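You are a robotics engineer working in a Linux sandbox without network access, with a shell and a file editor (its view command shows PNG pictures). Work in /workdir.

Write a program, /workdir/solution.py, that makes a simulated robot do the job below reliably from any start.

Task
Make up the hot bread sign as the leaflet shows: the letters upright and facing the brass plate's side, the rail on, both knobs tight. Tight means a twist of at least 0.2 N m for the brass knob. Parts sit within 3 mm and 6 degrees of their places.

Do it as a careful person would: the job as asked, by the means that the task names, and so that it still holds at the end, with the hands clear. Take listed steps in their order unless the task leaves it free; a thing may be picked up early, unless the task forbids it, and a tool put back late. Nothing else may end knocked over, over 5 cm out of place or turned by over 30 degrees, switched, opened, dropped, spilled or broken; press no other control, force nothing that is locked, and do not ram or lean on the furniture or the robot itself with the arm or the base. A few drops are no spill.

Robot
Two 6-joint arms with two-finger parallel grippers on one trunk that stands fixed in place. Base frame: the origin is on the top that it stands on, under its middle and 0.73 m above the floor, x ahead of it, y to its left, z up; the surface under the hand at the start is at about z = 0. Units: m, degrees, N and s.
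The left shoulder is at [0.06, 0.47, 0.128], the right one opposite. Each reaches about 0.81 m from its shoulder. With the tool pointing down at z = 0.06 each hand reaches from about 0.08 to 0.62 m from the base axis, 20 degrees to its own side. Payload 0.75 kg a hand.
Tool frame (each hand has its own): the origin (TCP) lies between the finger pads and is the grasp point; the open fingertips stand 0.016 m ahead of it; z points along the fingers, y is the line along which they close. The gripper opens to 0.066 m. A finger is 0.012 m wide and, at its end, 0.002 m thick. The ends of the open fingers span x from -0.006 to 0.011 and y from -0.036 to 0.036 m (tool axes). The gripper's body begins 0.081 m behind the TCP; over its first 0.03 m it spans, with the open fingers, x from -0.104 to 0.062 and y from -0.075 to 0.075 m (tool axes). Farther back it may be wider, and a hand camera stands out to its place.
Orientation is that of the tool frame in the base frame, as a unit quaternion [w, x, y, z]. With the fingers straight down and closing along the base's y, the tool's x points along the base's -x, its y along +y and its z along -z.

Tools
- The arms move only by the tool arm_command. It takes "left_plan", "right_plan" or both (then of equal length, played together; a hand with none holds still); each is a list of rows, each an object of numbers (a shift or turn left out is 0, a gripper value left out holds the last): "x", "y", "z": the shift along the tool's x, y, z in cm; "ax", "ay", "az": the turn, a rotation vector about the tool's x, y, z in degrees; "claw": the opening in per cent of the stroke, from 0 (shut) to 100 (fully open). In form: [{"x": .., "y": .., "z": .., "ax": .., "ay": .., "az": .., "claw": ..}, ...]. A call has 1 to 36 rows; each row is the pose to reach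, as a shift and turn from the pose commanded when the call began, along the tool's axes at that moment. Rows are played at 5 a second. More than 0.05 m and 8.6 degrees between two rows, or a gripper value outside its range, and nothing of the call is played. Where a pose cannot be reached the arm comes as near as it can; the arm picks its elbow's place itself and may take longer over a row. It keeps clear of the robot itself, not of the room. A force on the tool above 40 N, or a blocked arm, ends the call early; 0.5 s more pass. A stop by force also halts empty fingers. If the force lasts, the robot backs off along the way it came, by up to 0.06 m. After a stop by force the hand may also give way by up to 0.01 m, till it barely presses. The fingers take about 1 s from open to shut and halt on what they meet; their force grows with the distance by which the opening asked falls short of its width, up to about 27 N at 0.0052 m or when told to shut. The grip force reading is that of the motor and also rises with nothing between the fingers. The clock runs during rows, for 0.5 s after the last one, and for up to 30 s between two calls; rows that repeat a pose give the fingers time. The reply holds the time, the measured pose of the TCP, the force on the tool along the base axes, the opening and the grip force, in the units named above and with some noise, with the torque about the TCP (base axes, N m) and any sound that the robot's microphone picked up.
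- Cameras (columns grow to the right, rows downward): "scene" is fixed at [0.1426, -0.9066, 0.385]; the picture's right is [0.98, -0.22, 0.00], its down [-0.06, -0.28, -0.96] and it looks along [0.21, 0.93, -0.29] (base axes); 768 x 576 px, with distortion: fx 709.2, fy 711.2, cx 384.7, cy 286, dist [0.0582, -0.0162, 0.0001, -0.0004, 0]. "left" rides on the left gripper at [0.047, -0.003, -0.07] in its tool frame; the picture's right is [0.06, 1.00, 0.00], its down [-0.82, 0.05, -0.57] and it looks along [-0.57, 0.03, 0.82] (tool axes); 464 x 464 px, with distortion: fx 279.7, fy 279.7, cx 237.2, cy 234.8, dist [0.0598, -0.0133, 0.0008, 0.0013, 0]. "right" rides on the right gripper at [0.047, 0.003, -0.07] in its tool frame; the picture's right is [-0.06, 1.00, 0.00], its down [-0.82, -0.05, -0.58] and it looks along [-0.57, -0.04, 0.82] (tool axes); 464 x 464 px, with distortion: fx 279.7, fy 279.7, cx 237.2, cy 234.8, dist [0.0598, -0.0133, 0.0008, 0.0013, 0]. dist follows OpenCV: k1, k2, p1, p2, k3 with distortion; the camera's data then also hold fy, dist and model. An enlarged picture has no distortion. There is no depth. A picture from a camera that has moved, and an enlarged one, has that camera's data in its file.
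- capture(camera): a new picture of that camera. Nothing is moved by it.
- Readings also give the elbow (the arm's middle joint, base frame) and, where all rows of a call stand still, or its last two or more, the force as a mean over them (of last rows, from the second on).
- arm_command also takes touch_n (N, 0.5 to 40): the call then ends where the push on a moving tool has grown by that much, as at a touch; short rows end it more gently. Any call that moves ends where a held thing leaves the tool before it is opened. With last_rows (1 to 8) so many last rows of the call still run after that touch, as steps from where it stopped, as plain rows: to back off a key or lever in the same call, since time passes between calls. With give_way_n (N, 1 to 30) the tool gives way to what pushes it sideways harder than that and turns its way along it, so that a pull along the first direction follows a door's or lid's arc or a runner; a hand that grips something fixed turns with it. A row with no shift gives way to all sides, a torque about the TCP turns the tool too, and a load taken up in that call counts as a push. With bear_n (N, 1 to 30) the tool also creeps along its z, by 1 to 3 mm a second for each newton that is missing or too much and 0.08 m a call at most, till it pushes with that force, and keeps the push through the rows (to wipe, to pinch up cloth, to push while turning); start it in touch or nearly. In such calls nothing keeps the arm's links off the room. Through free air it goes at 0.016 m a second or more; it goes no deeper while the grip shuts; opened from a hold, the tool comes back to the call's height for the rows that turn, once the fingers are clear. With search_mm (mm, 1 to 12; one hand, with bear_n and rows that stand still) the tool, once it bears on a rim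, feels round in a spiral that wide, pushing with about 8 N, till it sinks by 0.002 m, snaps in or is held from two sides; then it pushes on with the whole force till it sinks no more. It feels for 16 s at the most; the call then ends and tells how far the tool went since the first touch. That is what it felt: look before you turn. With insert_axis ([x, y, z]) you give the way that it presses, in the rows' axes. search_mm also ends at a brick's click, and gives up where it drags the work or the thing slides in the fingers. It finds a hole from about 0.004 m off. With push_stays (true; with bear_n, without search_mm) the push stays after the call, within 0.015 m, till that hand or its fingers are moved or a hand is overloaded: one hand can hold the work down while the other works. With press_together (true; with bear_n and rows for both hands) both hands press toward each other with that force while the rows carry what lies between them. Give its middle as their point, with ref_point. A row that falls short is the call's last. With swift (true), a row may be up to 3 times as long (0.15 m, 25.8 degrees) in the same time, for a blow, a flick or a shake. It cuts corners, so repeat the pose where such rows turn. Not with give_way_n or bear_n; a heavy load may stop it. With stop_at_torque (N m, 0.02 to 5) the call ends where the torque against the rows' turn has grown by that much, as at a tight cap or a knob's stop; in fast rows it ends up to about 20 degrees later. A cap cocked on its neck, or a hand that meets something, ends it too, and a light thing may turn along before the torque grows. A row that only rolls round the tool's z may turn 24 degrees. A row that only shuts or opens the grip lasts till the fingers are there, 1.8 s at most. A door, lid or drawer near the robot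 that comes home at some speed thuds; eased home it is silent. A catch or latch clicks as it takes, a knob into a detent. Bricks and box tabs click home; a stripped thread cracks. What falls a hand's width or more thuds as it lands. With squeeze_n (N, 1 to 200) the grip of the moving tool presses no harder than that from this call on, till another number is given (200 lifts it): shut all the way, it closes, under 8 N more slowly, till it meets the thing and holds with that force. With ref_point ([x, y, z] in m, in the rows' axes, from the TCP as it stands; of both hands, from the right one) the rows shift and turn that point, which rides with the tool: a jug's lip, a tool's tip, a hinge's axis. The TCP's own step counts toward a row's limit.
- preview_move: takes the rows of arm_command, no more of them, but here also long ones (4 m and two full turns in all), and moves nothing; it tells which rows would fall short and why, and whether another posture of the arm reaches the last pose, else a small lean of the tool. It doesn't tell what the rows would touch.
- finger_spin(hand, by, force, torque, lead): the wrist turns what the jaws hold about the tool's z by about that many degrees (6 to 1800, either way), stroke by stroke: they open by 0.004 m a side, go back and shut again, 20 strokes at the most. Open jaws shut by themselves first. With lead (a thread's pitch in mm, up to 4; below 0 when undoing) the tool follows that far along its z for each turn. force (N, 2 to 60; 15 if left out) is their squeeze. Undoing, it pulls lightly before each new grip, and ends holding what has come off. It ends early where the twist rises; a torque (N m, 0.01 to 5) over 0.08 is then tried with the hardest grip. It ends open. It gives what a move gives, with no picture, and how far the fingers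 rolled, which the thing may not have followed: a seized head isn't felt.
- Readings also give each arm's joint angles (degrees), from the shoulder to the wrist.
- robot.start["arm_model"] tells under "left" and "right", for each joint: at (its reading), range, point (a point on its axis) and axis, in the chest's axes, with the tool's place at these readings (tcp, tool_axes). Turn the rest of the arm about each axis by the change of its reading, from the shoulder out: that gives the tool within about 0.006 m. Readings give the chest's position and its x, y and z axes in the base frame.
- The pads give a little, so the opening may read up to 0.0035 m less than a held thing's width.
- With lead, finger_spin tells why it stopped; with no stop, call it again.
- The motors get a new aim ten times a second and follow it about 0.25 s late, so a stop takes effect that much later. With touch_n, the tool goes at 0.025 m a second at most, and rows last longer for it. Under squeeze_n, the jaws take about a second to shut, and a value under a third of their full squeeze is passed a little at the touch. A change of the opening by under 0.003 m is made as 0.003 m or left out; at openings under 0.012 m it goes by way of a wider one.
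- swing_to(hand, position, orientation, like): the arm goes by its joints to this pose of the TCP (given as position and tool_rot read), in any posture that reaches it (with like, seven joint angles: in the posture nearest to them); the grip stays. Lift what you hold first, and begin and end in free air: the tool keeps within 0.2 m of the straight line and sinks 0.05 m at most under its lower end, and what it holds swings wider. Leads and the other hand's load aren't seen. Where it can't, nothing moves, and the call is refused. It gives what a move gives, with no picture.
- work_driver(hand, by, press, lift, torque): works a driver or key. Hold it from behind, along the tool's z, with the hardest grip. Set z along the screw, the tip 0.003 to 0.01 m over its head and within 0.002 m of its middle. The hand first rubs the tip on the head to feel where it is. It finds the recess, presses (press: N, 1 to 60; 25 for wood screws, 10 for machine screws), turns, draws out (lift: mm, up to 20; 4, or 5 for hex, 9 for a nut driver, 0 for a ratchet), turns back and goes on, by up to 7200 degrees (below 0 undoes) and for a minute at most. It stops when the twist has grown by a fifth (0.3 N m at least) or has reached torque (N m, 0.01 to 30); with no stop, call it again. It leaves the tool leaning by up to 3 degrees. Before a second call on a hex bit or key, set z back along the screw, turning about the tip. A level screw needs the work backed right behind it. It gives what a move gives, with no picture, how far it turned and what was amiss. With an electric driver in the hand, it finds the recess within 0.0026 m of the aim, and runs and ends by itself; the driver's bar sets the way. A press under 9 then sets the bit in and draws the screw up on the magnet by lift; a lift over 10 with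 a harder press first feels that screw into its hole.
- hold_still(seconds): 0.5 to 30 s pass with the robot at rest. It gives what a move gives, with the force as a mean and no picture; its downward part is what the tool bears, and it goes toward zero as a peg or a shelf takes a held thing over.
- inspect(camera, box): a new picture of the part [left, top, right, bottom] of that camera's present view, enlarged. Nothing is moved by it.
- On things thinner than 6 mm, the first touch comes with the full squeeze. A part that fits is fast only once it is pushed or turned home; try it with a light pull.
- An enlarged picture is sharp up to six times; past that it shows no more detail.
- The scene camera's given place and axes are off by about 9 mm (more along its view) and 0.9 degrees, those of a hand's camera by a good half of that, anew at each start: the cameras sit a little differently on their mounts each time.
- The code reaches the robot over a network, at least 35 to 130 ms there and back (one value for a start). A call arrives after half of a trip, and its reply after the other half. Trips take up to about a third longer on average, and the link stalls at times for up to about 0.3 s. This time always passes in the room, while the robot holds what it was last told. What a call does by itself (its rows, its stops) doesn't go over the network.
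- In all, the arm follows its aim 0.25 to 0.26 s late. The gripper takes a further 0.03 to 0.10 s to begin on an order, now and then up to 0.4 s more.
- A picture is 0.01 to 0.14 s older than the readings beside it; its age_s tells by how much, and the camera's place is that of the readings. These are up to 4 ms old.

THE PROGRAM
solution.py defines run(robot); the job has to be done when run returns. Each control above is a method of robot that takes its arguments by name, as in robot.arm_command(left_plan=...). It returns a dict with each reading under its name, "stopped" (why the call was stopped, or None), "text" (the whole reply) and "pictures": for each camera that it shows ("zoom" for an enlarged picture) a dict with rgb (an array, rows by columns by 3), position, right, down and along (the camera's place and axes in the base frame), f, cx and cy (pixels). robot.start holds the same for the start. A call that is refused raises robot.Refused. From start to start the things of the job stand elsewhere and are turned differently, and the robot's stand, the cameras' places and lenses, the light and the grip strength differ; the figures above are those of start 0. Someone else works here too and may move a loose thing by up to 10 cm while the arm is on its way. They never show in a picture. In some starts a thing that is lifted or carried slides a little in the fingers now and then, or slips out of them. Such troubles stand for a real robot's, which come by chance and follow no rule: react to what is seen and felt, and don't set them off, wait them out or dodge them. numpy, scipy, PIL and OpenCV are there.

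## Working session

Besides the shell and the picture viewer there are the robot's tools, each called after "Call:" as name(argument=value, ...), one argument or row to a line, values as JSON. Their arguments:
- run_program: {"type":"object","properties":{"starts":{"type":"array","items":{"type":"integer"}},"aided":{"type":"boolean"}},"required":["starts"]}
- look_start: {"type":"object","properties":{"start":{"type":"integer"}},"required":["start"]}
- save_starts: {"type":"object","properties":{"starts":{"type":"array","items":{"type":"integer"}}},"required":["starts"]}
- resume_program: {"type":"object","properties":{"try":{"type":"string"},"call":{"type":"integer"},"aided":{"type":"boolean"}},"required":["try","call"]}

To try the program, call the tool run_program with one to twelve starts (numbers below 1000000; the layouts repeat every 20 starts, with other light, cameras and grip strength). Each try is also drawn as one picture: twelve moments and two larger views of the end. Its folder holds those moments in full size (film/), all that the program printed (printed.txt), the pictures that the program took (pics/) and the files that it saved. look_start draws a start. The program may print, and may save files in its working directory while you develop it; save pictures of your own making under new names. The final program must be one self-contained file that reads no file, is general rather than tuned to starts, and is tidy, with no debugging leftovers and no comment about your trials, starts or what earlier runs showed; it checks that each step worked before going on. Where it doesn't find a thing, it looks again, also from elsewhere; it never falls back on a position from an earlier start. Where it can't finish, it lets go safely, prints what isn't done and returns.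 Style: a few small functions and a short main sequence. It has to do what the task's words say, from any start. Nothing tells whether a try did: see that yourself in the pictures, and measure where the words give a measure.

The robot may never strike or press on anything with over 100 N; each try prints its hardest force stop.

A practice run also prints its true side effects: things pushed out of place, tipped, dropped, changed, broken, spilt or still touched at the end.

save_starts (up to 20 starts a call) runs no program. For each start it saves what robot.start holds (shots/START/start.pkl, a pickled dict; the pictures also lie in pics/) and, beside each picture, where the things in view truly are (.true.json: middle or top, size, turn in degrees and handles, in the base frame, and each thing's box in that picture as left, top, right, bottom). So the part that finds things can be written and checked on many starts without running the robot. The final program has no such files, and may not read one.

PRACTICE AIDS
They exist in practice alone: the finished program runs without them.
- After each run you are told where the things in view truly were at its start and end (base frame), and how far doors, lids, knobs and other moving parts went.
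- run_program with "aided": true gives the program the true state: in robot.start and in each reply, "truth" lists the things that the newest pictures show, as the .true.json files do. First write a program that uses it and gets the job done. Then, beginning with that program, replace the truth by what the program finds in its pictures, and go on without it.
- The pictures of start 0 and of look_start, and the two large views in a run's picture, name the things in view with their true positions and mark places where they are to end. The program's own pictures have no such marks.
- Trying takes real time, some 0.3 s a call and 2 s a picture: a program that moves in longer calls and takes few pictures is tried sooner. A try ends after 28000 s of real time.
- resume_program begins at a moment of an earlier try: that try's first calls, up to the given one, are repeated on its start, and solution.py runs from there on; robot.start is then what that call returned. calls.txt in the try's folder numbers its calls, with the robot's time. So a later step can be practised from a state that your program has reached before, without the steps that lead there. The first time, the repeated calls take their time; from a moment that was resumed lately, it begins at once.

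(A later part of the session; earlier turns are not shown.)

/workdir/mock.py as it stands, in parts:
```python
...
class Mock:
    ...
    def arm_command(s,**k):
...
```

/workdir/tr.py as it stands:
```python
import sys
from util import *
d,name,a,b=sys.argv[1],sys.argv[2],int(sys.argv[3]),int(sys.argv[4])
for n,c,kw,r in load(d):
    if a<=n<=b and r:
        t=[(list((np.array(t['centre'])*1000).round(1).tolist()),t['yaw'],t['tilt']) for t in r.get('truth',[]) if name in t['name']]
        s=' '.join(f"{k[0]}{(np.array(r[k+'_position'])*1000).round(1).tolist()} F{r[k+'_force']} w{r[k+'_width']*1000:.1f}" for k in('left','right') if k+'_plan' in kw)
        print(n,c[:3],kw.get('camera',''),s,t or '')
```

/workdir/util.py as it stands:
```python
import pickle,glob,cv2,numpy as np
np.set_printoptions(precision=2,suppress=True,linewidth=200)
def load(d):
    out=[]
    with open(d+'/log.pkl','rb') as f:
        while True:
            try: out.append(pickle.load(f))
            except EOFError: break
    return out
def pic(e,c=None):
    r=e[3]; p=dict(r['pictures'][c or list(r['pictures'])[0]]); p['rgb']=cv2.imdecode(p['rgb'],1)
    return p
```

View /workdir/pics/m.png

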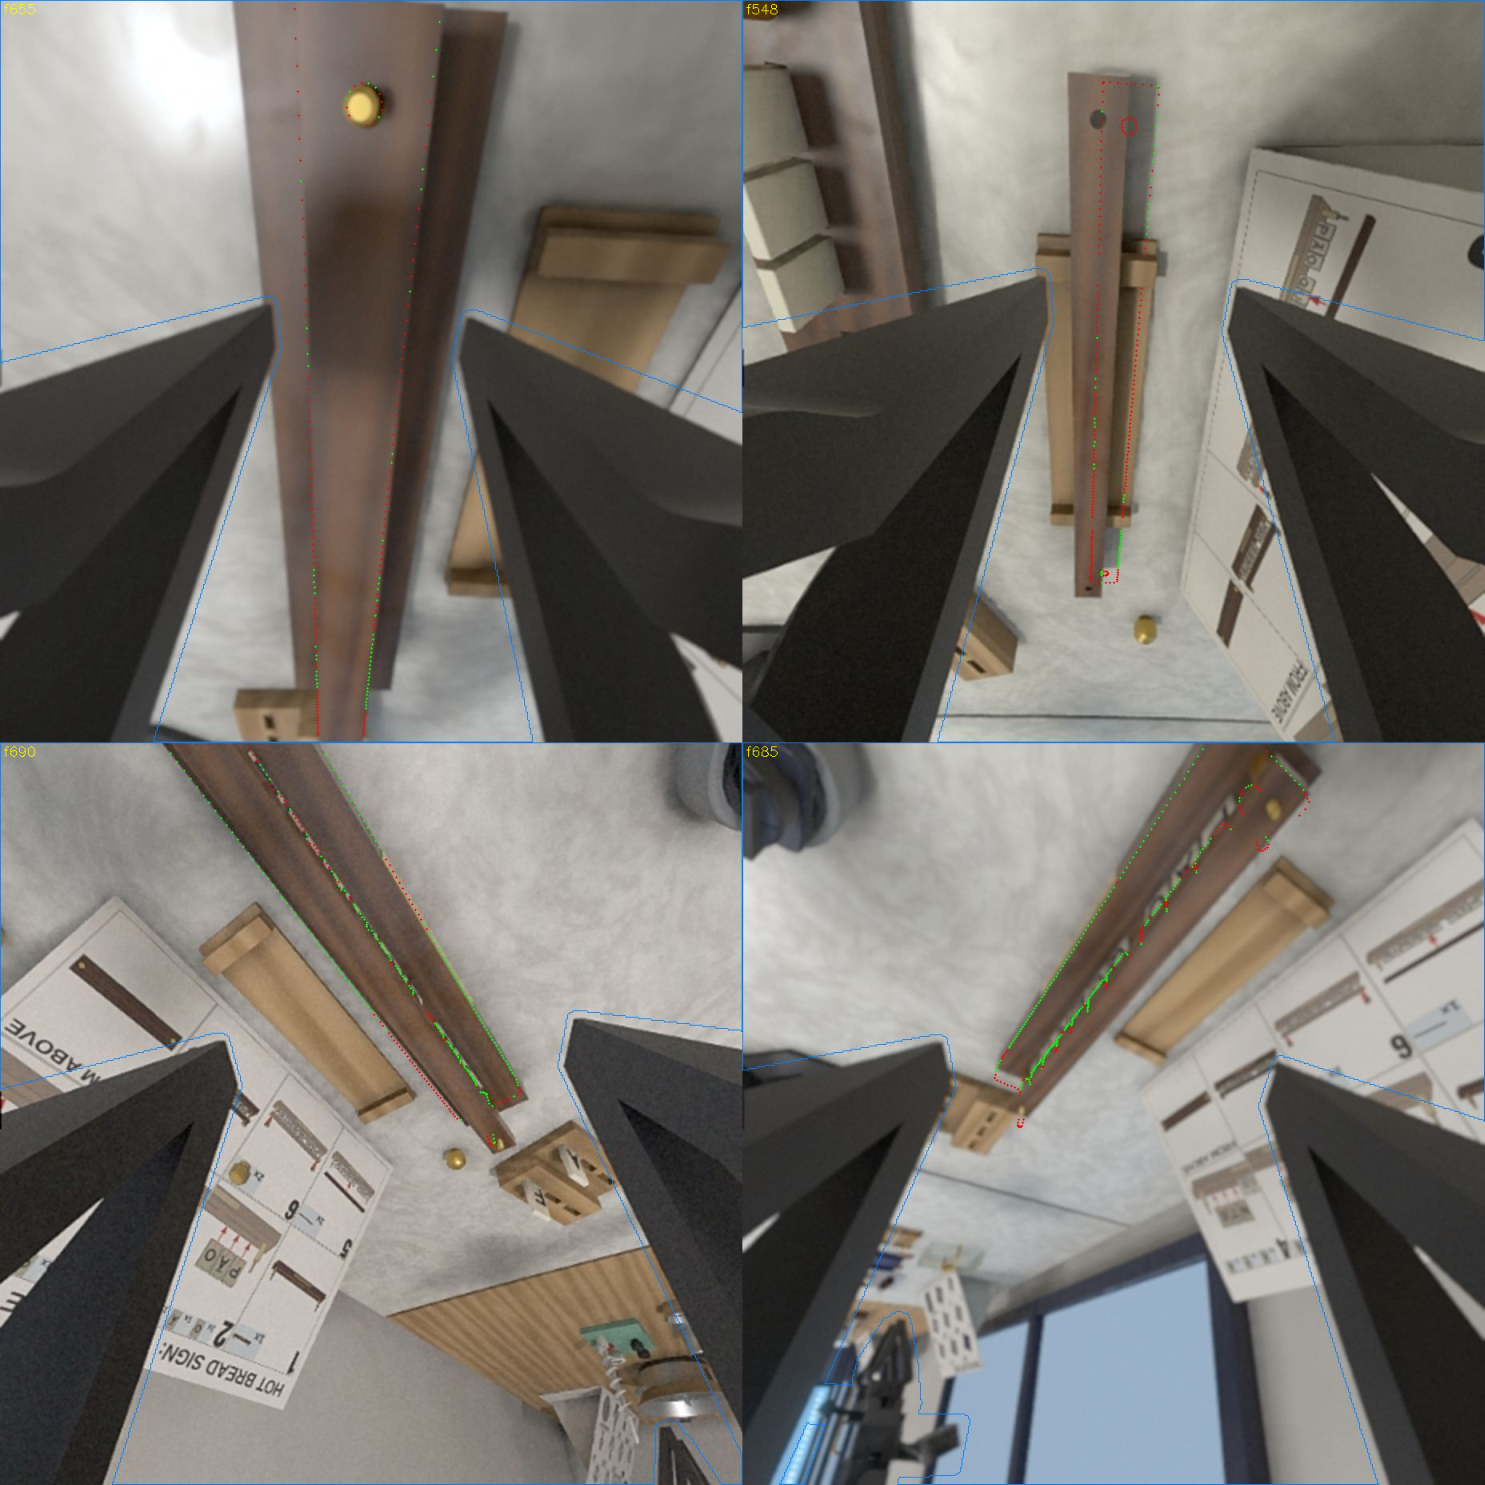

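```bash
cd /workdir && awk '$1>=200 && $1<=345' runs/030_start114/dev.txt | cut -c1-170 | grep -v settle | head -60; python tr.py runs/030_start114 "accented" 222 262 | cut -c1-150; cat ins.py
```

```text
200 l sees tile 0.99/98 d[0.4 -0.1 0.1] [-0.2 -0.3 0.1] -> [181.1 0.6 -0.1] [0.4 -0.2 -90.7]
208 l sees tile 1.00/75 d[-0.1 0.5 0.2] [-0.1 0.1 -0. ] -> [-0.8 0.5 49.5] [179.9 -0.1 -180. ]
213 l sees base 0.96/313 d[0.7 -0.8 0.2] [0. -0. -0.1] -> [302.8 -23.8 0.1] [-0. 0. -90.1]
214 l sees base 0.96/313 d[-0. -0. 0.] [0. -0. -0.] -> [302.7 -23.7 0.1] [-0. 0. -90.1]
214 l sees tile 0.96/71 d[-2.4 -0.2 -0.3] [-0.1 2.5 0.5] -> [1.6 0.4 49.8] [179.8 -2.6 179.5]
217 l sees base 0.99/297 d[-0.5 -0.2 0.2] [0. -0. -0.] -> [302.7 -23.5 0.1] [-0. 0. -90.2]
217 l sees tile 0.94/51 d[0. -0.1 -0.1] [-0.2 0. 0.2] -> [1.6 0.3 49.9] [179.7 -2.7 179.4]
220 PUSH [(array([2.55, -0.04, 3.41]), [3.3, -5.0, 7.9])]
223 l sees base 1.00/297 d[0.4 0.2 -0.4] [0. 0.1 -0. ] -> [302.7 -23.8 0.1] [-0. 0. -90.2]
223 l sees tile 0.93/40 d[-0.1 -0.1 0.2] [-0.2 0.2 0.2] -> [1.7 0.1 49.7] [179.5 -2.8 179.2]
225 PUSH [(array([2.21, 0. , 4.31]), [2.6, -7.0, 12.1])]
229 l sees base 0.98/293 d[0.1 0.1 0.1] [-0. -0. -0.] -> [302.8 -23.9 0.1] [-0. 0. -90.2]
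229 l sees tile 0.95/41 d[-0.3 -0.2 0.2] [-0.3 0.3 0.2] -> [2. -0.1 49.5] [179.2 -3.2 178.9]
235 PUSH [(array([2.51, -0.36, 4.13]), [3.1, -5.4, 10.8])]
239 l sees base 0.97/296 d[-0.6 -0.4 0.1] [0.1 -0. 0. ] -> [302.5 -23.5 0.1] [0. 0. -90.1]
239 l sees tile 0.92/53 d[-0.9 -0.4 0.1] [-0.5 1.1 0.1] -> [2.8 -0.5 49.3] [178.7 -4.2 178.8]
243 PUSH [(array([0.56, -0.75, 3.63]), [1.7, -3.4, 12.1])]
247 l sees base 0.92/306 d[0.2 0.3 -0.1] [0. 0. -0.] -> [302.6 -23.6 0.1] [0. 0. -90.2]
247 l sees tile 0.91/53 d[-1.1 0.3 0.1] [0.4 1.3 0. ] -> [3.9 -0.2 49.1] [179.1 -5.5 178.8]
253 PUSH [(array([2.07, 0.22, 3.37]), [4.8, -8.9, 12.3])]
257 l sees base 0.93/303 d[0.3 0. 0.3] [-0.1 0. -0. ] -> [302.7 -23.8 0.1] [-0. 0. -90.2]
257 l sees tile 0.94/48 d[-0.9 0.5 0.2] [0.6 1. 0.2] -> [4.7 0.3 48.8] [179.7 -6.5 178.7]
263 PUSH [(array([0.96, -1.1 , 3.32]), [2.9, -6.4, 13.2])]
267 l sees base 0.91/308 d[-0.1 -0.2 -0.3] [0. 0. 0.] -> [302.6 -23.8 0.1] [0. 0. -90.2]
267 l sees tile 0.92/51 d[-0.6 -0. 0.2] [-0. 1. -0.1] -> [5.4 0.2 48.6] [179.7 -7.5 178.8]
273 PUSH [(array([2.02, 0.54, 3.79]), [5.8, -10.4, 14.1])]
275 l sees base 0.94/300 d[-0.5 -0.1 0.3] [-0.1 -0.1 0. ] -> [302.6 -23.3 0.1] [-0. 0. -90.2]
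275 l sees tile 0.97/41 d[-0.1 0.3 0.1] [0.4 0.3 -0.1] -> [5.5 0.5 48.4] [-179.9 -7.8 178.9]
281 PUSH [(array([0.51, 0.73, 8.61]), [6.3, -6.0, 22.1])]
285 l sees base 0.93/300 d[0.3 -0.1 0. ] [0. 0. -0.] -> [302.5 -23.6 0.1] [-0. 0. -90.2]
285 l sees tile 0.98/41 d[-0.2 -0.1 -0. ] [-0. 0.3 -0.1] -> [5.7 0.5 48.4] [-179.9 -8.1 179. ]
291 PUSH [(array([2.17, -1.06, 3.58]), [0.5, -2.8, 11.6])]
294 l sees base 0.96/303 d[-0.2 0.1 0.3] [0.1 -0. 0. ] -> [302.4 -23.4 0.1] [0. 0. -90.2]
294 l sees tile 0.94/52 d[-0.1 -0.4 0.1] [-0.4 0.2 -0.1] -> [5.8 0.1 48.3] [179.6 -8.4 179.1]
297 PUSH [(array([1.36, 0.57, 2.43]), [5.0, -8.8, 13.3])]
301 l sees base 0.93/308 d[0.4 0. -0.1] [0.1 0. -0. ] -> [302.3 -23.7 0.1] [0. 0. -90.2]
301 l sees tile 0.97/48 d[-0.1 0.2 0. ] [0.2 0.2 -0.2] -> [5.8 0.3 48.3] [179.8 -8.6 179.3]
307 PUSH [(array([1.03, -0.26, 4.43]), [2.0, -6.7, 14.8])]
310 l sees base 0.92/298 d[0.4 -0.3 -0.2] [-0. 0. -0.] -> [302.2 -24. 0.1] [0. 0. -90.2]
310 l sees tile 0.93/46 d[0.3 -0.3 0.4] [-0.4 -0.1 0.2] -> [5.5 -0. 47.9] [179.4 -8.5 179.2]
314 PUSH [(array([-0.35, 0.09, 3.65]), [2.3, -5.2, 13.8])]
315 TROUBLE the tile does not go in
321 recognise base 1 True 0.86/330 [304. -20. 0.] [0. 0. -90.]
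326 recognise base 2 True 0.74/393 0.91/514 [302.7 -23.9 -0.1] [0. -0. -90.3]
331 l sees base 1.00/33 d[-0.1 -0. -0. ] [-0. -0. 0.1] -> [302.6 -23.8 -0.1] [0. -0. -90.3]
331 l sees tile 0.68/70 1.00/71 d[-4.7 0.9 -2.5] [1.4 7.9 1.3] -> [10.5 0.8 49.7] [-179. -16.4 177.9]
334 l sees base 0.65/20 0.67/21 d[-0. 0. 0.] [0. -0. 0.] -> [302.6 -23.8 -0.1] [0. -0. -90.3]
334 l sees tile 0.96/72 d[-0. -0. -0.2] [-0. 0.7 -0. ] -> [10.6 0.8 49.9] [-179. -17.1 177.9]
340 PUSH [(array([-0.7 , 0.41, 2.73]), [1.2, -0.2, 11.3])]
340 let go at [-23.6 -122.1 0.8] [-0.1 -0.2 -29.8] [(0.0081, [1.2, -0.2, 11.3])]
343 l sees tile 0.93/98 d[-0.6 0.2 -0.5] [0.2 0.8 -0.5] -> [180.4 0.3 -0.1] [0.2 0.7 -120.5]
222 arm  l[295.4, 105.0, 86.8] F[-7.5, 10.0, -0.6] w8.1 [([292.0, 95.0, 64.0], -89.0, 6)]
223 cap left  [([292.0, 96.0, 63.0], -89.0, 6)]
224 arm  l[295.3, 103.6, 81.1] F[2.5, -3.3, 5.5] w8.1 [([292.0, 94.0, 58.0], -89.0, 6)]
225 arm  l[295.3, 102.2, 77.5] F[2.6, -7.0, 12.1] w8.3 [([292.0, 93.0, 55.0], -88.0, 8)]
226 arm  l[296.2, 101.0, 86.9] F[-1.1, 1.5, -8.4] w8.3 [([293.0, 92.0, 64.0], -89.0, 8)]
227 arm  l[294.8, 105.3, 88.0] F[10.3, -17.9, 1.4] w8.3 [([292.0, 96.0, 66.0], -89.0, 9)]
228 arm  l[295.6, 104.9, 85.9] F[2.0, -4.5, 6.3] w8.1 [([293.0, 96.0, 63.0], -89.0, 8)]
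229 cap left  [([293.0, 96.0, 63.0], -89.0, 8)]
230 arm  l[295.5, 104.4, 81.3] F[3.1, -5.1, 6.8] w8.1 [([293.0, 95.0, 59.0], -89.0, 8)]
231 arm  l[295.3, 104.5, 80.1] F[10.7, -18.2, -1.1] w8.1 [([292.0, 95.0, 58.0], -89.0, 8)]
232 arm  l[295.1, 104.6, 80.5] F[-0.7, -1.0, -7.9] w8.1 [([292.0, 95.0, 58.0], -89.0, 8)]
233 arm  l[295.1, 104.7, 80.6] F[-3.0, 1.2, -3.9] w8.1 [([292.0, 95.0, 58.0], -89.0, 8)]
234 arm  l[295.1, 104.7, 81.0] F[-7.3, 8.7, -4.0] w8.1 [([292.0, 95.0, 59.0], -89.0, 8)]
235 arm  l[295.1, 103.4, 77.0] F[3.1, -5.4, 10.8] w8.3 [([292.0, 94.0, 55.0], -89.0, 10)]
236 arm  l[294.5, 103.4, 85.2] F[-1.3, 2.5, -8.8] w8.3 [([292.0, 94.0, 63.0], -89.0, 10)]
237 arm  l[296.0, 102.8, 86.5] F[-8.7, 13.7, -2.0] w8.3 [([293.0, 94.0, 64.0], -89.0, 11)]
238 arm  l[294.2, 102.8, 83.7] F[2.0, -5.1, 6.8] w8.3 [([291.0, 94.0, 61.0], -89.0, 11)]
239 cap left  [([291.0, 94.0, 61.0], -89.0, 11)]
240 arm  l[294.2, 104.2, 79.1] F[10.8, -17.7, 0.0] w8.3 [([291.0, 95.0, 57.0], -89.0, 9)]
241 arm  l[294.5, 104.1, 80.1] F[-10.1, 13.6, -2.6] w8.1 [([292.0, 95.0, 58.0], -89.0, 10)]
242 arm  l[294.6, 103.7, 80.6] F[-10.4, 14.3, -2.4] w8.1 [([292.0, 94.0, 59.0], -89.0, 10)]
243 arm  l[294.2, 103.0, 76.2] F[1.7, -3.4, 12.1] w8.3 [([291.0, 94.0, 54.0], -89.0, 11)]
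244 arm  l[295.0, 101.1, 84.8] F[-0.7, 2.7, -9.9] w8.3 [([292.0, 92.0, 63.0], -89.0, 11)]
245 arm  l[293.4, 103.9, 86.3] F[10.6, -16.8, 0.4] w8.3 [([291.0, 95.0, 64.0], -89.0, 11)]
246 arm  l[293.5, 103.6, 83.4] F[1.4, -4.6, 6.7] w8.1 [([291.0, 94.0, 61.0], -89.0, 11)]
247 cap left  [([291.0, 94.0, 61.0], -89.0, 11)]
248 arm  l[294.2, 103.8, 80.0] F[9.9, -17.0, 0.5] w8.1 [([291.0, 94.0, 58.0], -89.0, 10)]
249 arm  l[294.2, 103.9, 79.8] F[10.1, -16.0, -0.4] w8.1 [([291.0, 94.0, 58.0], -89.0, 10)]
250 arm  l[294.2, 104.1, 79.7] F[5.6, -10.5, -3.9] w8.1 [([291.0, 95.0, 58.0], -89.0, 10)]
251 arm  l[295.4, 103.1, 83.1] F[-9.4, 13.9, -4.1] w8.1 [([292.0, 94.0, 61.0], -89.0, 10)]
252 arm  l[293.9, 103.9, 80.7] F[9.9, -13.2, 2.3] w8.1 [([291.0, 94.0, 59.0], -89.0, 10)]
253 arm  l[294.3, 102.7, 75.7] F[4.8, -8.9, 12.3] w8.3 [([291.0, 93.0, 54.0], -89.0, 12)]
254 arm  l[295.1, 101.3, 84.4] F[-1.1, 2.1, -10.2] w8.1 [([292.0, 92.0, 63.0], -89.0, 12)]
255 arm  l[296.1, 102.9, 85.1] F[-9.8, 12.5, -2.4] w8.1 [([293.0, 94.0, 63.0], -89.0, 13)]
256 arm  l[296.4, 103.0, 85.3] F[-11.4, 11.4, -2.2] w8.1 [([294.0, 94.0, 64.0], -89.0, 13)]
257 cap left  [([294.0, 94.0, 64.0], -89.0, 13)]
258 arm  l[295.6, 102.8, 80.0] F[3.4, -7.4, 12.5] w8.1 [([292.0, 94.0, 58.0], -90.0, 12)]
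259 arm  l[295.8, 103.2, 81.0] F[-5.5, 4.4, -4.1] w8.1 [([293.0, 94.0, 59.0], -89.0, 12)]
260 arm  l[296.3, 103.2, 80.5] F[7.5, -11.5, 7.0] w8.1 [([293.0, 94.0, 59.0], -90.0, 12)]
261 arm  l[296.2, 103.4, 81.5] F[-9.6, 11.5, -4.0] w8.1 [([293.0, 94.0, 60.0], -89.0, 12)]
262 arm  l[296.3, 103.3, 80.7] F[5.0, -9.8, 14.8] w8.1 [([293.0, 94.0, 59.0], -89.0, 12)]
import sys,re,glob
for d in sorted(sum((glob.glob(f'runs/{g}*') for g in sys.argv[2:]),[])):
    cur=None
    for l in open(d+'/dev.txt'):
        w=l.split()
        if w[1]=='ROUTE': cur=[d.split('start')[1],w[0],w[3] if w[2]=='tile' else w[2],re.search(r"\{'(\w)",l)[1]] if 'stops 0' in l else None; n=0; hand=''
        elif cur and w[1]=='PUSH':
            m=re.search(r'array\(\[(.*?)\]\)',l)[1]; v=[float(x) for x in m.split(',')]; n+=1; cur.append(f"({v[0]:.1f} {v[1]:.1f} {v[2]:.1f})")
        elif cur and len(w)>3 and w[2]=='sees' and w[3] in('tile','knob'): hand=l.split('->')[1].strip()
        elif cur and w[1]=='let':
            if n>=int(sys.argv[1]): print(*cur,'\n     end',' '.join(w[4:11]),'hand',hand)
            cur=None
```

```bash
cd /workdir && awk '$1>=700 && $1<=775' runs/030_start114/dev.txt | cut -c1-250 | grep -v settle; python tr.py runs/030_start114 "sign rail" 735 760 | cut -c1-150; awk '$1>=285 && $1<=320' runs/030_start125/dev.txt | cut -c1-170 | grep -v settle
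```

```text
700 PUSH [(array([0.58, 0.21, 2.21]), [2.0, -10.6, 14.4])]
700 let go at [-22.6 -122.3 0.1] [-0. -0.3 0.3] [(0.0083, [2.0, -10.6, 14.4])]
703 l sees tile 0.99/98 d[0.3 -0.2 0.2] [-0.2 -0.5 0.1] -> [179.8 -0.3 0. ] [-0.1 -0.5 -89.9]
703 ROUTE tile E from [179.8 -0.3 0. ] [-0.1 -0.5 -89.9] stops 0 to [301.6 -178.9 16.1] [0. 0. -90.3] {'right': '[1.3 -0. 50.5] [180. 0. -0.]'} 0.0
709 r sees tile 0.98/98 d[0.6 0.3 -0. ] [-0.2 0.1 0. ] -> [179.9 -0.4 0. ] [-0.3 -0.4 -89.9]
711 r sees tile 0.93/98 d[-0.7 0.2 -0.8] [0.2 0.1 -0.3] -> [179.9 -0.2 -0.1] [-0.2 -0.2 -90.1]
716 r sees tile 0.97/61 d[0.3 -0.5 0.8] [-1.5 -0.2 -0.2] -> [-0.3 0.5 49.1] [178.5 0.2 0.2]
721 r sees base 0.87/524 d[0.4 -0.5 0. ] [-0. -0.1 0.1] -> [302.3 -24. 0.1] [0. 0. -90.3]
722 r sees base 0.88/520 d[0. -0. 0.1] [0. -0. 0.] -> [302.3 -24. 0.1] [0. 0. -90.3]
722 r sees tile 0.82/62 0.94/62 d[1.5 0.5 -2.5] [0.5 -1.7 0.2] -> [1.2 0.1 51.6] [179. 1.8 0. ]
724 r sees base 0.88/453 d[-0. 0. 0.3] [-0.1 0. -0. ] -> [302.3 -24. 0.1] [0. 0. -90.3]
724 r sees tile 0.88/63 d[0. 0.1 0.1] [0.2 0.2 -0.1] -> [1.2 0. 51.5] [179.2 1.6 0.2]
726 PUSH [(array([0.18, -0.1 , 0.37]), [0.2, 1.0, 6.7])]
727 PUSH [(array([-0.1 , -0.23, 1.8 ]), [2.3, 3.1, 11.6])]
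727 let go at [154.8 -0.2 15.8] [0.2 0.1 0. ] [(0.008, [2.3, 3.1, 11.6])]
730 r sees tile 0.84/64 0.84/64 d[0.1 -0.1 -0.2] [-0.1 0. -0. ] -> [155. -0. 15.9] [-0.1 0. -0. ]
730 SLIDE rail [519.6 44. 16. ] [-180. 0. 89.] {'left': '[199. -0. -2.5] [0. 0. 180.]'} [507.8 224.2 16. ] [-180. 0. 89.]
736 l sees rail 0.75/52 0.75/52 d[-0.8 0.2 -0.3] [-0. -0. 0.1] -> [519.6 43.8 16. ] [-180. -0. 88.9]
738 l sees rail 1.00/52 d[-0.4 0.1 0.8] [0. 0. -0.] -> [519.7 43.7 16. ] [-180. 0. 89.]
741 PUSH [(array([-0.69, 0.41, -0.32]), [19.6, -2.4, -4.1])]
741 let go at [-248.3 204.7 17.2] [179.8 0. 179.2] [(0.0254, [19.6, -2.4, -4.1])]
744 l sees rail 0.96/51 d[-0.9 4.3 0.3] [0. -0. 0.5] -> [511.9 223.3 16. ] [-180. 0. 88.5]
744 MEET rail [511.9 223.3 16. ] [-180. 0. 88.5] {'left': ('[15. -0. -2.5] [0. 0. -0.]', array([-51., 9., 28., -127., 51., 50.])), 'right': ('[-18. 0. 18.5] [180. 0. -0.]', array([45., 10., 26., 121., 55., -46.]))} [290. 0. 235.] [-90. 0. 180.] 0.1
748 l sees rail 0.96/164 d[0.5 -1.1 -0.1] [0.1 0.1 -0. ] -> [511.4 223.4 16. ] [-180. 0. 88.4]
750 l sees rail 0.75/158 0.75/158 d[-0. -0.6 0.5] [-0. 0. -0.] -> [511.2 223.4 16. ] [-180. 0. 88.4]
753 REPLY {'stopped': 'stopped in row 5 (left hand): the held thing left the tool; the commanded pose is now the measured one', 'stopped in row 5 (left hand)': 'the held thing left the tool; the commanded pose is now the measured one'}
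754 TROUBLE the arm fell short: stopped in row 5 (left hand): the held thing left the tool; the commanded pose is now the measured one
754 let go at [-248.2 208.8 41.6] [179.6 0.2 178.9] [(0.0, [-8.5, 4.2, -4.0])]
761 recognise rail 1 True 0.96/248 [504. 224. 0.] [0. 0. 88.5]
766 recognise rail 2 True 0.96/248 0.93/260 [512. 223.8 -0. ] [0. 0. 88.7]
769 l sees rail 0.98/181 d[0.2 -0.1 -0.3] [0. -0. 0.] -> [512.1 223.9 -0. ] [0. 0. 88.7]
773 recognise base 1 True 0.85/881 [304. -24. 0.] [0. 0. -90.]
735 swi   [([509.0, 44.0, 8.0], -91.0, 180)]
736 cap left  [([509.0, 44.0, 8.0], -91.0, 180)]
737 arm  l[513.5, 246.5, 55.5] F[5.6, -2.0, 6.0] w38.2 [([509.0, 44.0, 8.0], -91.0, 180)]
738 cap left  [([509.0, 44.0, 8.0], -91.0, 180)]
739 arm  l[514.0, 247.4, 18.8] F[5.3, -4.0, 5.6] w38.2 [([509.0, 44.0, 8.0], -91.0, 180)]
740 arm  l[514.0, 247.4, 18.2] F[18.7, -9.1, 1.9] w25.6 [([510.0, 44.0, 8.0], -91.0, 180)]
741 arm  l[500.0, 423.3, 19.2] F[19.6, -2.4, -4.1] w25.4 [([498.0, 223.0, 9.0], -91.0, 180)]
742 arm  l[500.1, 423.2, 19.3] F[-3.4, 0.3, -4.0] w38.4 
743 arm  l[500.2, 423.3, 81.3] F[-2.8, 0.4, -9.1] w38.4 
744 cap left  
745 arm  l[500.7, 423.4, 197.1] F[-3.2, 0.2, -8.8] w38.4 
746 arm  l[498.5, 245.1, 193.8] F[-23.0, 10.5, -10.5] w38.4 
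747 swi   
748 cap left  
749 arm  l[502.2, 242.8, 55.1] F[5.2, -2.7, 5.6] w38.4 
750 cap left  
751 arm  l[501.1, 243.1, 19.2] F[5.9, -2.4, 5.5] w38.4 
752 arm  l[501.2, 242.7, 18.8] F[-1.8, 0.6, 0.6] w25.7 [([500.0, 224.0, 8.0], -91.0, 180)]
753 arm  l[502.2, 242.5, 44.6] F[-2.1, 0.4, -0.5] w0.0 [([501.0, 224.0, 8.0], -91.0, 180)]
754 swi   [([501.0, 224.0, 8.0], -91.0, 180)]
755 arm  l[502.2, 242.6, 44.5] F[-8.4, 4.5, -3.9] w38.0 [([501.0, 224.0, 8.0], -91.0, 180)]
756 arm  r[252.2, -491.4, 299.3] F[1.7, -1.1, 4.4] w36.0 [([501.0, 224.0, 8.0], -91.0, 180)]
757 arm  l[502.9, 242.4, 95.4] F[-2.6, 1.8, -9.0] w38.0 r[253.0, -491.6, 348.5] F[-8.1, 1.5, -10.8] w36.0 [([501.0, 224.0, 8.0], -91.0, 180)]
758 arm  l[500.0, 243.0, 190.4] F[-22.4, 10.2, -10.3] w38.0 [([501.0, 224.0, 8.0], -91.0, 180)]
759 arm  l[307.3, 336.0, 346.6] F[10.3, -4.4, 10.0] w66.0 [([501.0, 224.0, 8.0], -91.0, 180)]
760 swi   [([501.0, 224.0, 8.0], -91.0, 180)]
286 r sees tile 0.70/64 0.92/64 d[-4.2 0.5 0.5] [-0. 0. 4.] -> [-83. 0. 16.3] [-0. 0. 0.1]
286 ROUTE tile Q from [317.3 341.1 6.1] [-0. 0. -87.1] stops 0 to [313.1 0.6 16. ] [-0. -0. -85.1] {'left': '[4.9 0. 51.5] [180. 12. 180.]'} 0.0
292 l sees letter rack 0.95/393 d[-1.1 2. 1.3] [0.4 0.2 -0.1] -> [347.5 342.7 0.1] [0. 0. -87.1]
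294 l sees letter rack 0.96/248 d[0. 0.6 0.1] [0.1 -0. -0.1] -> [347.6 342.6 0.1] [0. 0. -87.1]
299 l sees tile 0.93/78 d[-0.2 1. -0.1] [0.6 -0.4 -0. ] -> [15.4 1. 49.1] [-179.4 -11.6 -180. ]
304 l sees base 0.33/161 0.88/143 d[3.1 -5.9 -0.3] [-0. 0. -3.9] -> [309.8 -27.8 -0. ] [-0. -0. -88.9]
304 TROUBLE the base is no longer where it was
309 recognise base 1 True 0.78/408 [308. -28. 0.] [0. 0. -90.]
314 recognise base 2 True 0.73/488 0.85/586 [310. -29.2 -0. ] [-0. 0. -88.8]
318 l sees base 0.90/49 d[0. 0.1 0.1] [0. -0. 0.] -> [310.1 -29.2 -0. ] [-0. 0. -88.8]
318 l sees tile 1.00/77 d[0.2 0. -0.4] [0. 0.2 0.1] -> [15.3 1.1 49.5] [-179.4 -11.8 179.9]
320 l MISSES base 0.00/0 -> [310.1 -29.2 -0. ] [-0. 0. -88.8]
320 l sees tile 0.99/77 d[0.1 0.1 -0.1] [0.1 0.1 0.1] -> [15.2 1.2 49.7] [-179.3 -11.9 179.8]
```

```bash
cd /workdir && python - <<'E'
import util
for n,name,kw,r in util.load('runs/030_start123'):
    if 225<=n<=228: print(n,name,[{k:round(v,2) for k,v in row.items()} for row in kw.get('right_plan',[])][-2:], len(kw.get('right_plan',[])))
    if n==227: R=kw['right_plan']
    if n>228: break
open('rel0.py','w').write('''
ROW=%r
def show(tag,r):
    print(tag,[round(v*1000,1) for v in r['right_position']],r['right_width'],[(t['centre'],t['tilt']) for t in r.get('truth',[]) if 'letter o' in t['name']])
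'''%R[-1])
E
sed -n 224,229p runs/030_start123/calls.txt; cat rel0.py - > solution.py <<'E'
def run(robot):
    show('start',robot.start)
    row=dict(ROW); row['claw']=13/66*100
    show('cage',robot.arm_command(right_plan=[row]*4))
    show('wait',robot.hold_still(seconds=0.5))
    show('open',robot.arm_command(right_plan=[{'claw':39.4}]*4))
    show('back',robot.arm_command(right_plan=[{'z':-1.5*k} for k in (1,2,3)]))
E
```

```text
225 arm_command [{'x': 0.05, 'y': -0.15, 'z': 0.54, 'ax': -0.01, 'ay': -0.11, 'az': 0.21}, {'x': 0.07, 'y': -0.26, 'z': 1.06, 'ax': 0.04, 'ay': -0.02, 'az': 0.35}] 2
226 arm_command [{'x': -0.03, 'y': 0.28, 'z': 0.44, 'ax': -0.01, 'ay': -0.02, 'az': -0.36}, {'x': -0.05, 'y': 0.3, 'z': 0.59, 'ax': 0.01, 'ay': -0.0, 'az': -0.34}] 4
227 arm_command [{'x': -0.37, 'y': -0.23, 'z': -1.56, 'ax': 0.23, 'ay': -1.87, 'az': 0.04, 'claw': 39.39}, {'x': -0.37, 'y': -0.23, 'z': -1.56, 'ax': 0.23, 'ay': -1.87, 'az': 0.04, 'claw': 39.39}] 4
228 arm_command [{'x': -0.33, 'y': -0.11, 'z': -3.7, 'ax': 0.33, 'ay': -1.01, 'az': 0.05}, {'x': -0.35, 'y': -0.12, 'z': -5.03, 'ax': 0.34, 'ay': -1.0, 'az': 0.05}] 3
224 330.3 s capture
225 331.4 s arm_command
226 332.8 s arm_command
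227 334.2 s arm_command
228 335.4 s arm_command
229 335.4 s capture
```

Call:
resume_program(
  try="030_start123",
  call=226,
  aided=true,
)

```text
start 123: the program ran to its end; ended at 338 s after 4 calls; force stops 0; side effects: none; picture: runs/031_start123/film.png
truly, at the start (base frame, m): sign base middle [0.232, 0.102, 0.048], turned -92.0 degrees; letter e tile middle [0.238, 0.479, 0.035], turned -93.0 degrees; letter q tile middle [0.235, 0.433, 0.035], turned -93.0 degrees; letter t tile middle [0.298, 0.476, 0.055], turned -93.0 degrees; letter n tile middle [0.295, 0.43, 0.055], turned -93.0 degrees; letter u tile middle [0.188, -0.16, 0.035], turned -99.0 degrees; letter p tile middle [0.181, -0.206, 0.035], turned -99.0 degrees; letter o tile middle [0.247, -0.17, 0.055], turned -99.0 degrees; letter e tile middle [0.24, -0.215, 0.055], turned -99.0 degrees; accented letter a tile middle [0.232, -0.261, 0.055], turned -99.0 degrees; sign rail middle [0.379, 0.06, 0.026], turned -80.0 degrees; brass knob middle [0.401, 0.536, 0.013], turned -167.0 degrees; brass knob middle [0.382, -0.205, 0.013], turned 154.0 degrees; letter block middle [0.211, -0.211, 0.018], turned -99.0 degrees; rail rest middle [0.379, 0.06, 0.009], turned -80.0 degrees; letter r tile middle [0.173, -0.251, 0.035], turned -99.0 degrees
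truly, at the end (base frame, m): sign base middle [0.232, 0.102, 0.048], turned -92.0 degrees; letter e tile middle [0.238, 0.479, 0.035], turned -93.0 degrees; letter q tile middle [0.235, 0.433, 0.035], turned -93.0 degrees; letter t tile middle [0.298, 0.476, 0.055], turned -93.0 degrees; letter n tile middle [0.295, 0.43, 0.055], turned -93.0 degrees; letter u tile middle [0.188, -0.16, 0.035], turned -99.0 degrees; letter p tile middle [0.238, 0.258, 0.045], turned -93.0 degrees; letter o tile middle [0.149, 0.001, 0.029], turned -91.0 degrees; accented letter a tile middle [0.237, 0.222, 0.045], turned -92.0 degrees; sign rail middle [0.379, 0.06, 0.026], turned -80.0 degrees; brass knob middle [0.401, 0.536, 0.013], turned -167.0 degrees; brass knob middle [0.382, -0.205, 0.013], turned 154.0 degrees; letter block middle [0.211, -0.211, 0.018], turned -99.0 degrees; letter r tile middle [0.173, -0.251, 0.035], turned -99.0 degrees; rail rest middle [0.379, 0.06, 0.009], turned -80.0 degrees; letter f tile middle [0.293, 0.384, 0.055], turned -93.0 degrees
start [139.3, 9.1, 50.0] 0.0082 [([0.147, 0.001, 0.029], 0)]
cage [139.1, 9.1, 48.0] 0.0132 [([0.148, 0.001, 0.029], 2)]
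wait [139.1, 9.1, 48.0] 0.0132 [([0.146, 0.001, 0.029], 2)]
open [138.9, 9.2, 48.0] 0.0262 [([0.146, 0.001, 0.029], 3)]
back [138.5, 5.5, 82.9] 0.0262 [([0.148, 0.001, 0.029], 2)]
```

```bash
cd /workdir && cat rel0.py - > solution.py <<'E'
def run(robot):
    show('start',robot.start)
    row=dict(ROW); del row['claw']; row['z']-=0.5
    show('unload',robot.arm_command(right_plan=[row]*2))
    show('cage',robot.arm_command(right_plan=[{'claw':13/66*100}]*4))
    for k in range(4): show('wait',robot.hold_still(seconds=0.5))
    show('open',robot.arm_command(right_plan=[{'claw':39.4}]*4))
    show('back',robot.arm_command(right_plan=[{'z':-1.5*k} for k in (1,2,3)]))
    for k in range(4): show('wait',robot.hold_still(seconds=0.7))
E
```

```text
(no output)
```

Call:
resume_program(
  try="030_start123",
  call=226,
  aided=true,
)

```text
start 123: the program ran to its end; ended at 348 s after 12 calls; force stops 0; side effects: none; picture: runs/032_start123/film.png
truly, at the start (base frame, m): sign base middle [0.232, 0.102, 0.048], turned -92.0 degrees; letter e tile middle [0.238, 0.479, 0.035], turned -93.0 degrees; letter q tile middle [0.235, 0.433, 0.035], turned -93.0 degrees; letter t tile middle [0.298, 0.476, 0.055], turned -93.0 degrees; letter n tile middle [0.295, 0.43, 0.055], turned -93.0 degrees; letter u tile middle [0.188, -0.16, 0.035], turned -99.0 degrees; letter p tile middle [0.181, -0.206, 0.035], turned -99.0 degrees; letter o tile middle [0.247, -0.17, 0.055], turned -99.0 degrees; letter e tile middle [0.24, -0.215, 0.055], turned -99.0 degrees; accented letter a tile middle [0.232, -0.261, 0.055], turned -99.0 degrees; sign rail middle [0.379, 0.06, 0.026], turned -80.0 degrees; brass knob middle [0.401, 0.536, 0.013], turned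 -167.0 degrees; brass knob middle [0.382, -0.205, 0.013], turned 154.0 degrees; letter block middle [0.211, -0.211, 0.018], turned -99.0 degrees; rail rest middle [0.379, 0.06, 0.009], turned -80.0 degrees; letter r tile middle [0.173, -0.251, 0.035], turned -99.0 degrees
truly, at the end (base frame, m): sign base middle [0.232, 0.102, 0.048], turned -92.0 degrees; letter e tile middle [0.238, 0.479, 0.035], turned -93.0 degrees; letter q tile middle [0.235, 0.433, 0.035], turned -93.0 degrees; letter t tile middle [0.298, 0.476, 0.055], turned -93.0 degrees; letter n tile middle [0.295, 0.43, 0.055], turned -93.0 degrees; letter u tile middle [0.188, -0.16, 0.035], turned -99.0 degrees; letter p tile middle [0.238, 0.258, 0.045], turned -93.0 degrees; letter o tile middle [0.147, -0.001, 0.029], turned -90.0 degrees; letter e tile middle [0.24, -0.215, 0.055], turned -99.0 degrees; accented letter a tile middle [0.237, 0.222, 0.045], turned -92.0 degrees; sign rail middle [0.379, 0.06, 0.026], turned -80.0 degrees; brass knob middle [0.401, 0.536, 0.013], turned -167.0 degrees; brass knob middle [0.382, -0.205, 0.013], turned 154.0 degrees; letter block middle [0.211, -0.211, 0.018], turned -99.0 degrees; letter r tile middle [0.173, -0.251, 0.035], turned -99.0 degrees; rail rest middle [0.379, 0.06, 0.009], turned -80.0 degrees
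start [139.3, 9.1, 50.0] 0.0082 [([0.147, 0.001, 0.029], 0)]
unload [138.8, 7.3, 50.2] 0.0082 [([0.147, -0.001, 0.029], 1)]
cage [138.9, 7.1, 50.4] 0.0132 [([0.147, -0.001, 0.029], 0)]
wait [138.9, 7.1, 50.4] 0.0132 [([0.147, -0.001, 0.029], 0)]
wait [138.9, 7.1, 50.4] 0.0132 [([0.147, -0.001, 0.029], 0)]
wait [138.9, 7.1, 50.4] 0.0132 [([0.147, -0.001, 0.029], 0)]
wait [138.9, 7.1, 50.4] 0.0132 [([0.147, -0.001, 0.029], 0)]
open [138.9, 7.1, 50.4] 0.0262 [([0.147, -0.001, 0.029], 0)]
back [139.0, 4.6, 88.1] 0.0262 [([0.147, -0.001, 0.029], 0)]
wait [139.0, 4.9, 89.3] 0.0262 [([0.147, -0.001, 0.029], 0)]
wait [139.0, 4.9, 89.3] 0.0262 [([0.147, -0.001, 0.029], 0)]
wait [139.0, 4.9, 89.4] 0.0262 [([0.147, -0.001, 0.029], 0)]
wait [139.0, 4.9, 89.4] 0.0262 [([0.147, -0.001, 0.029], 0)]
```

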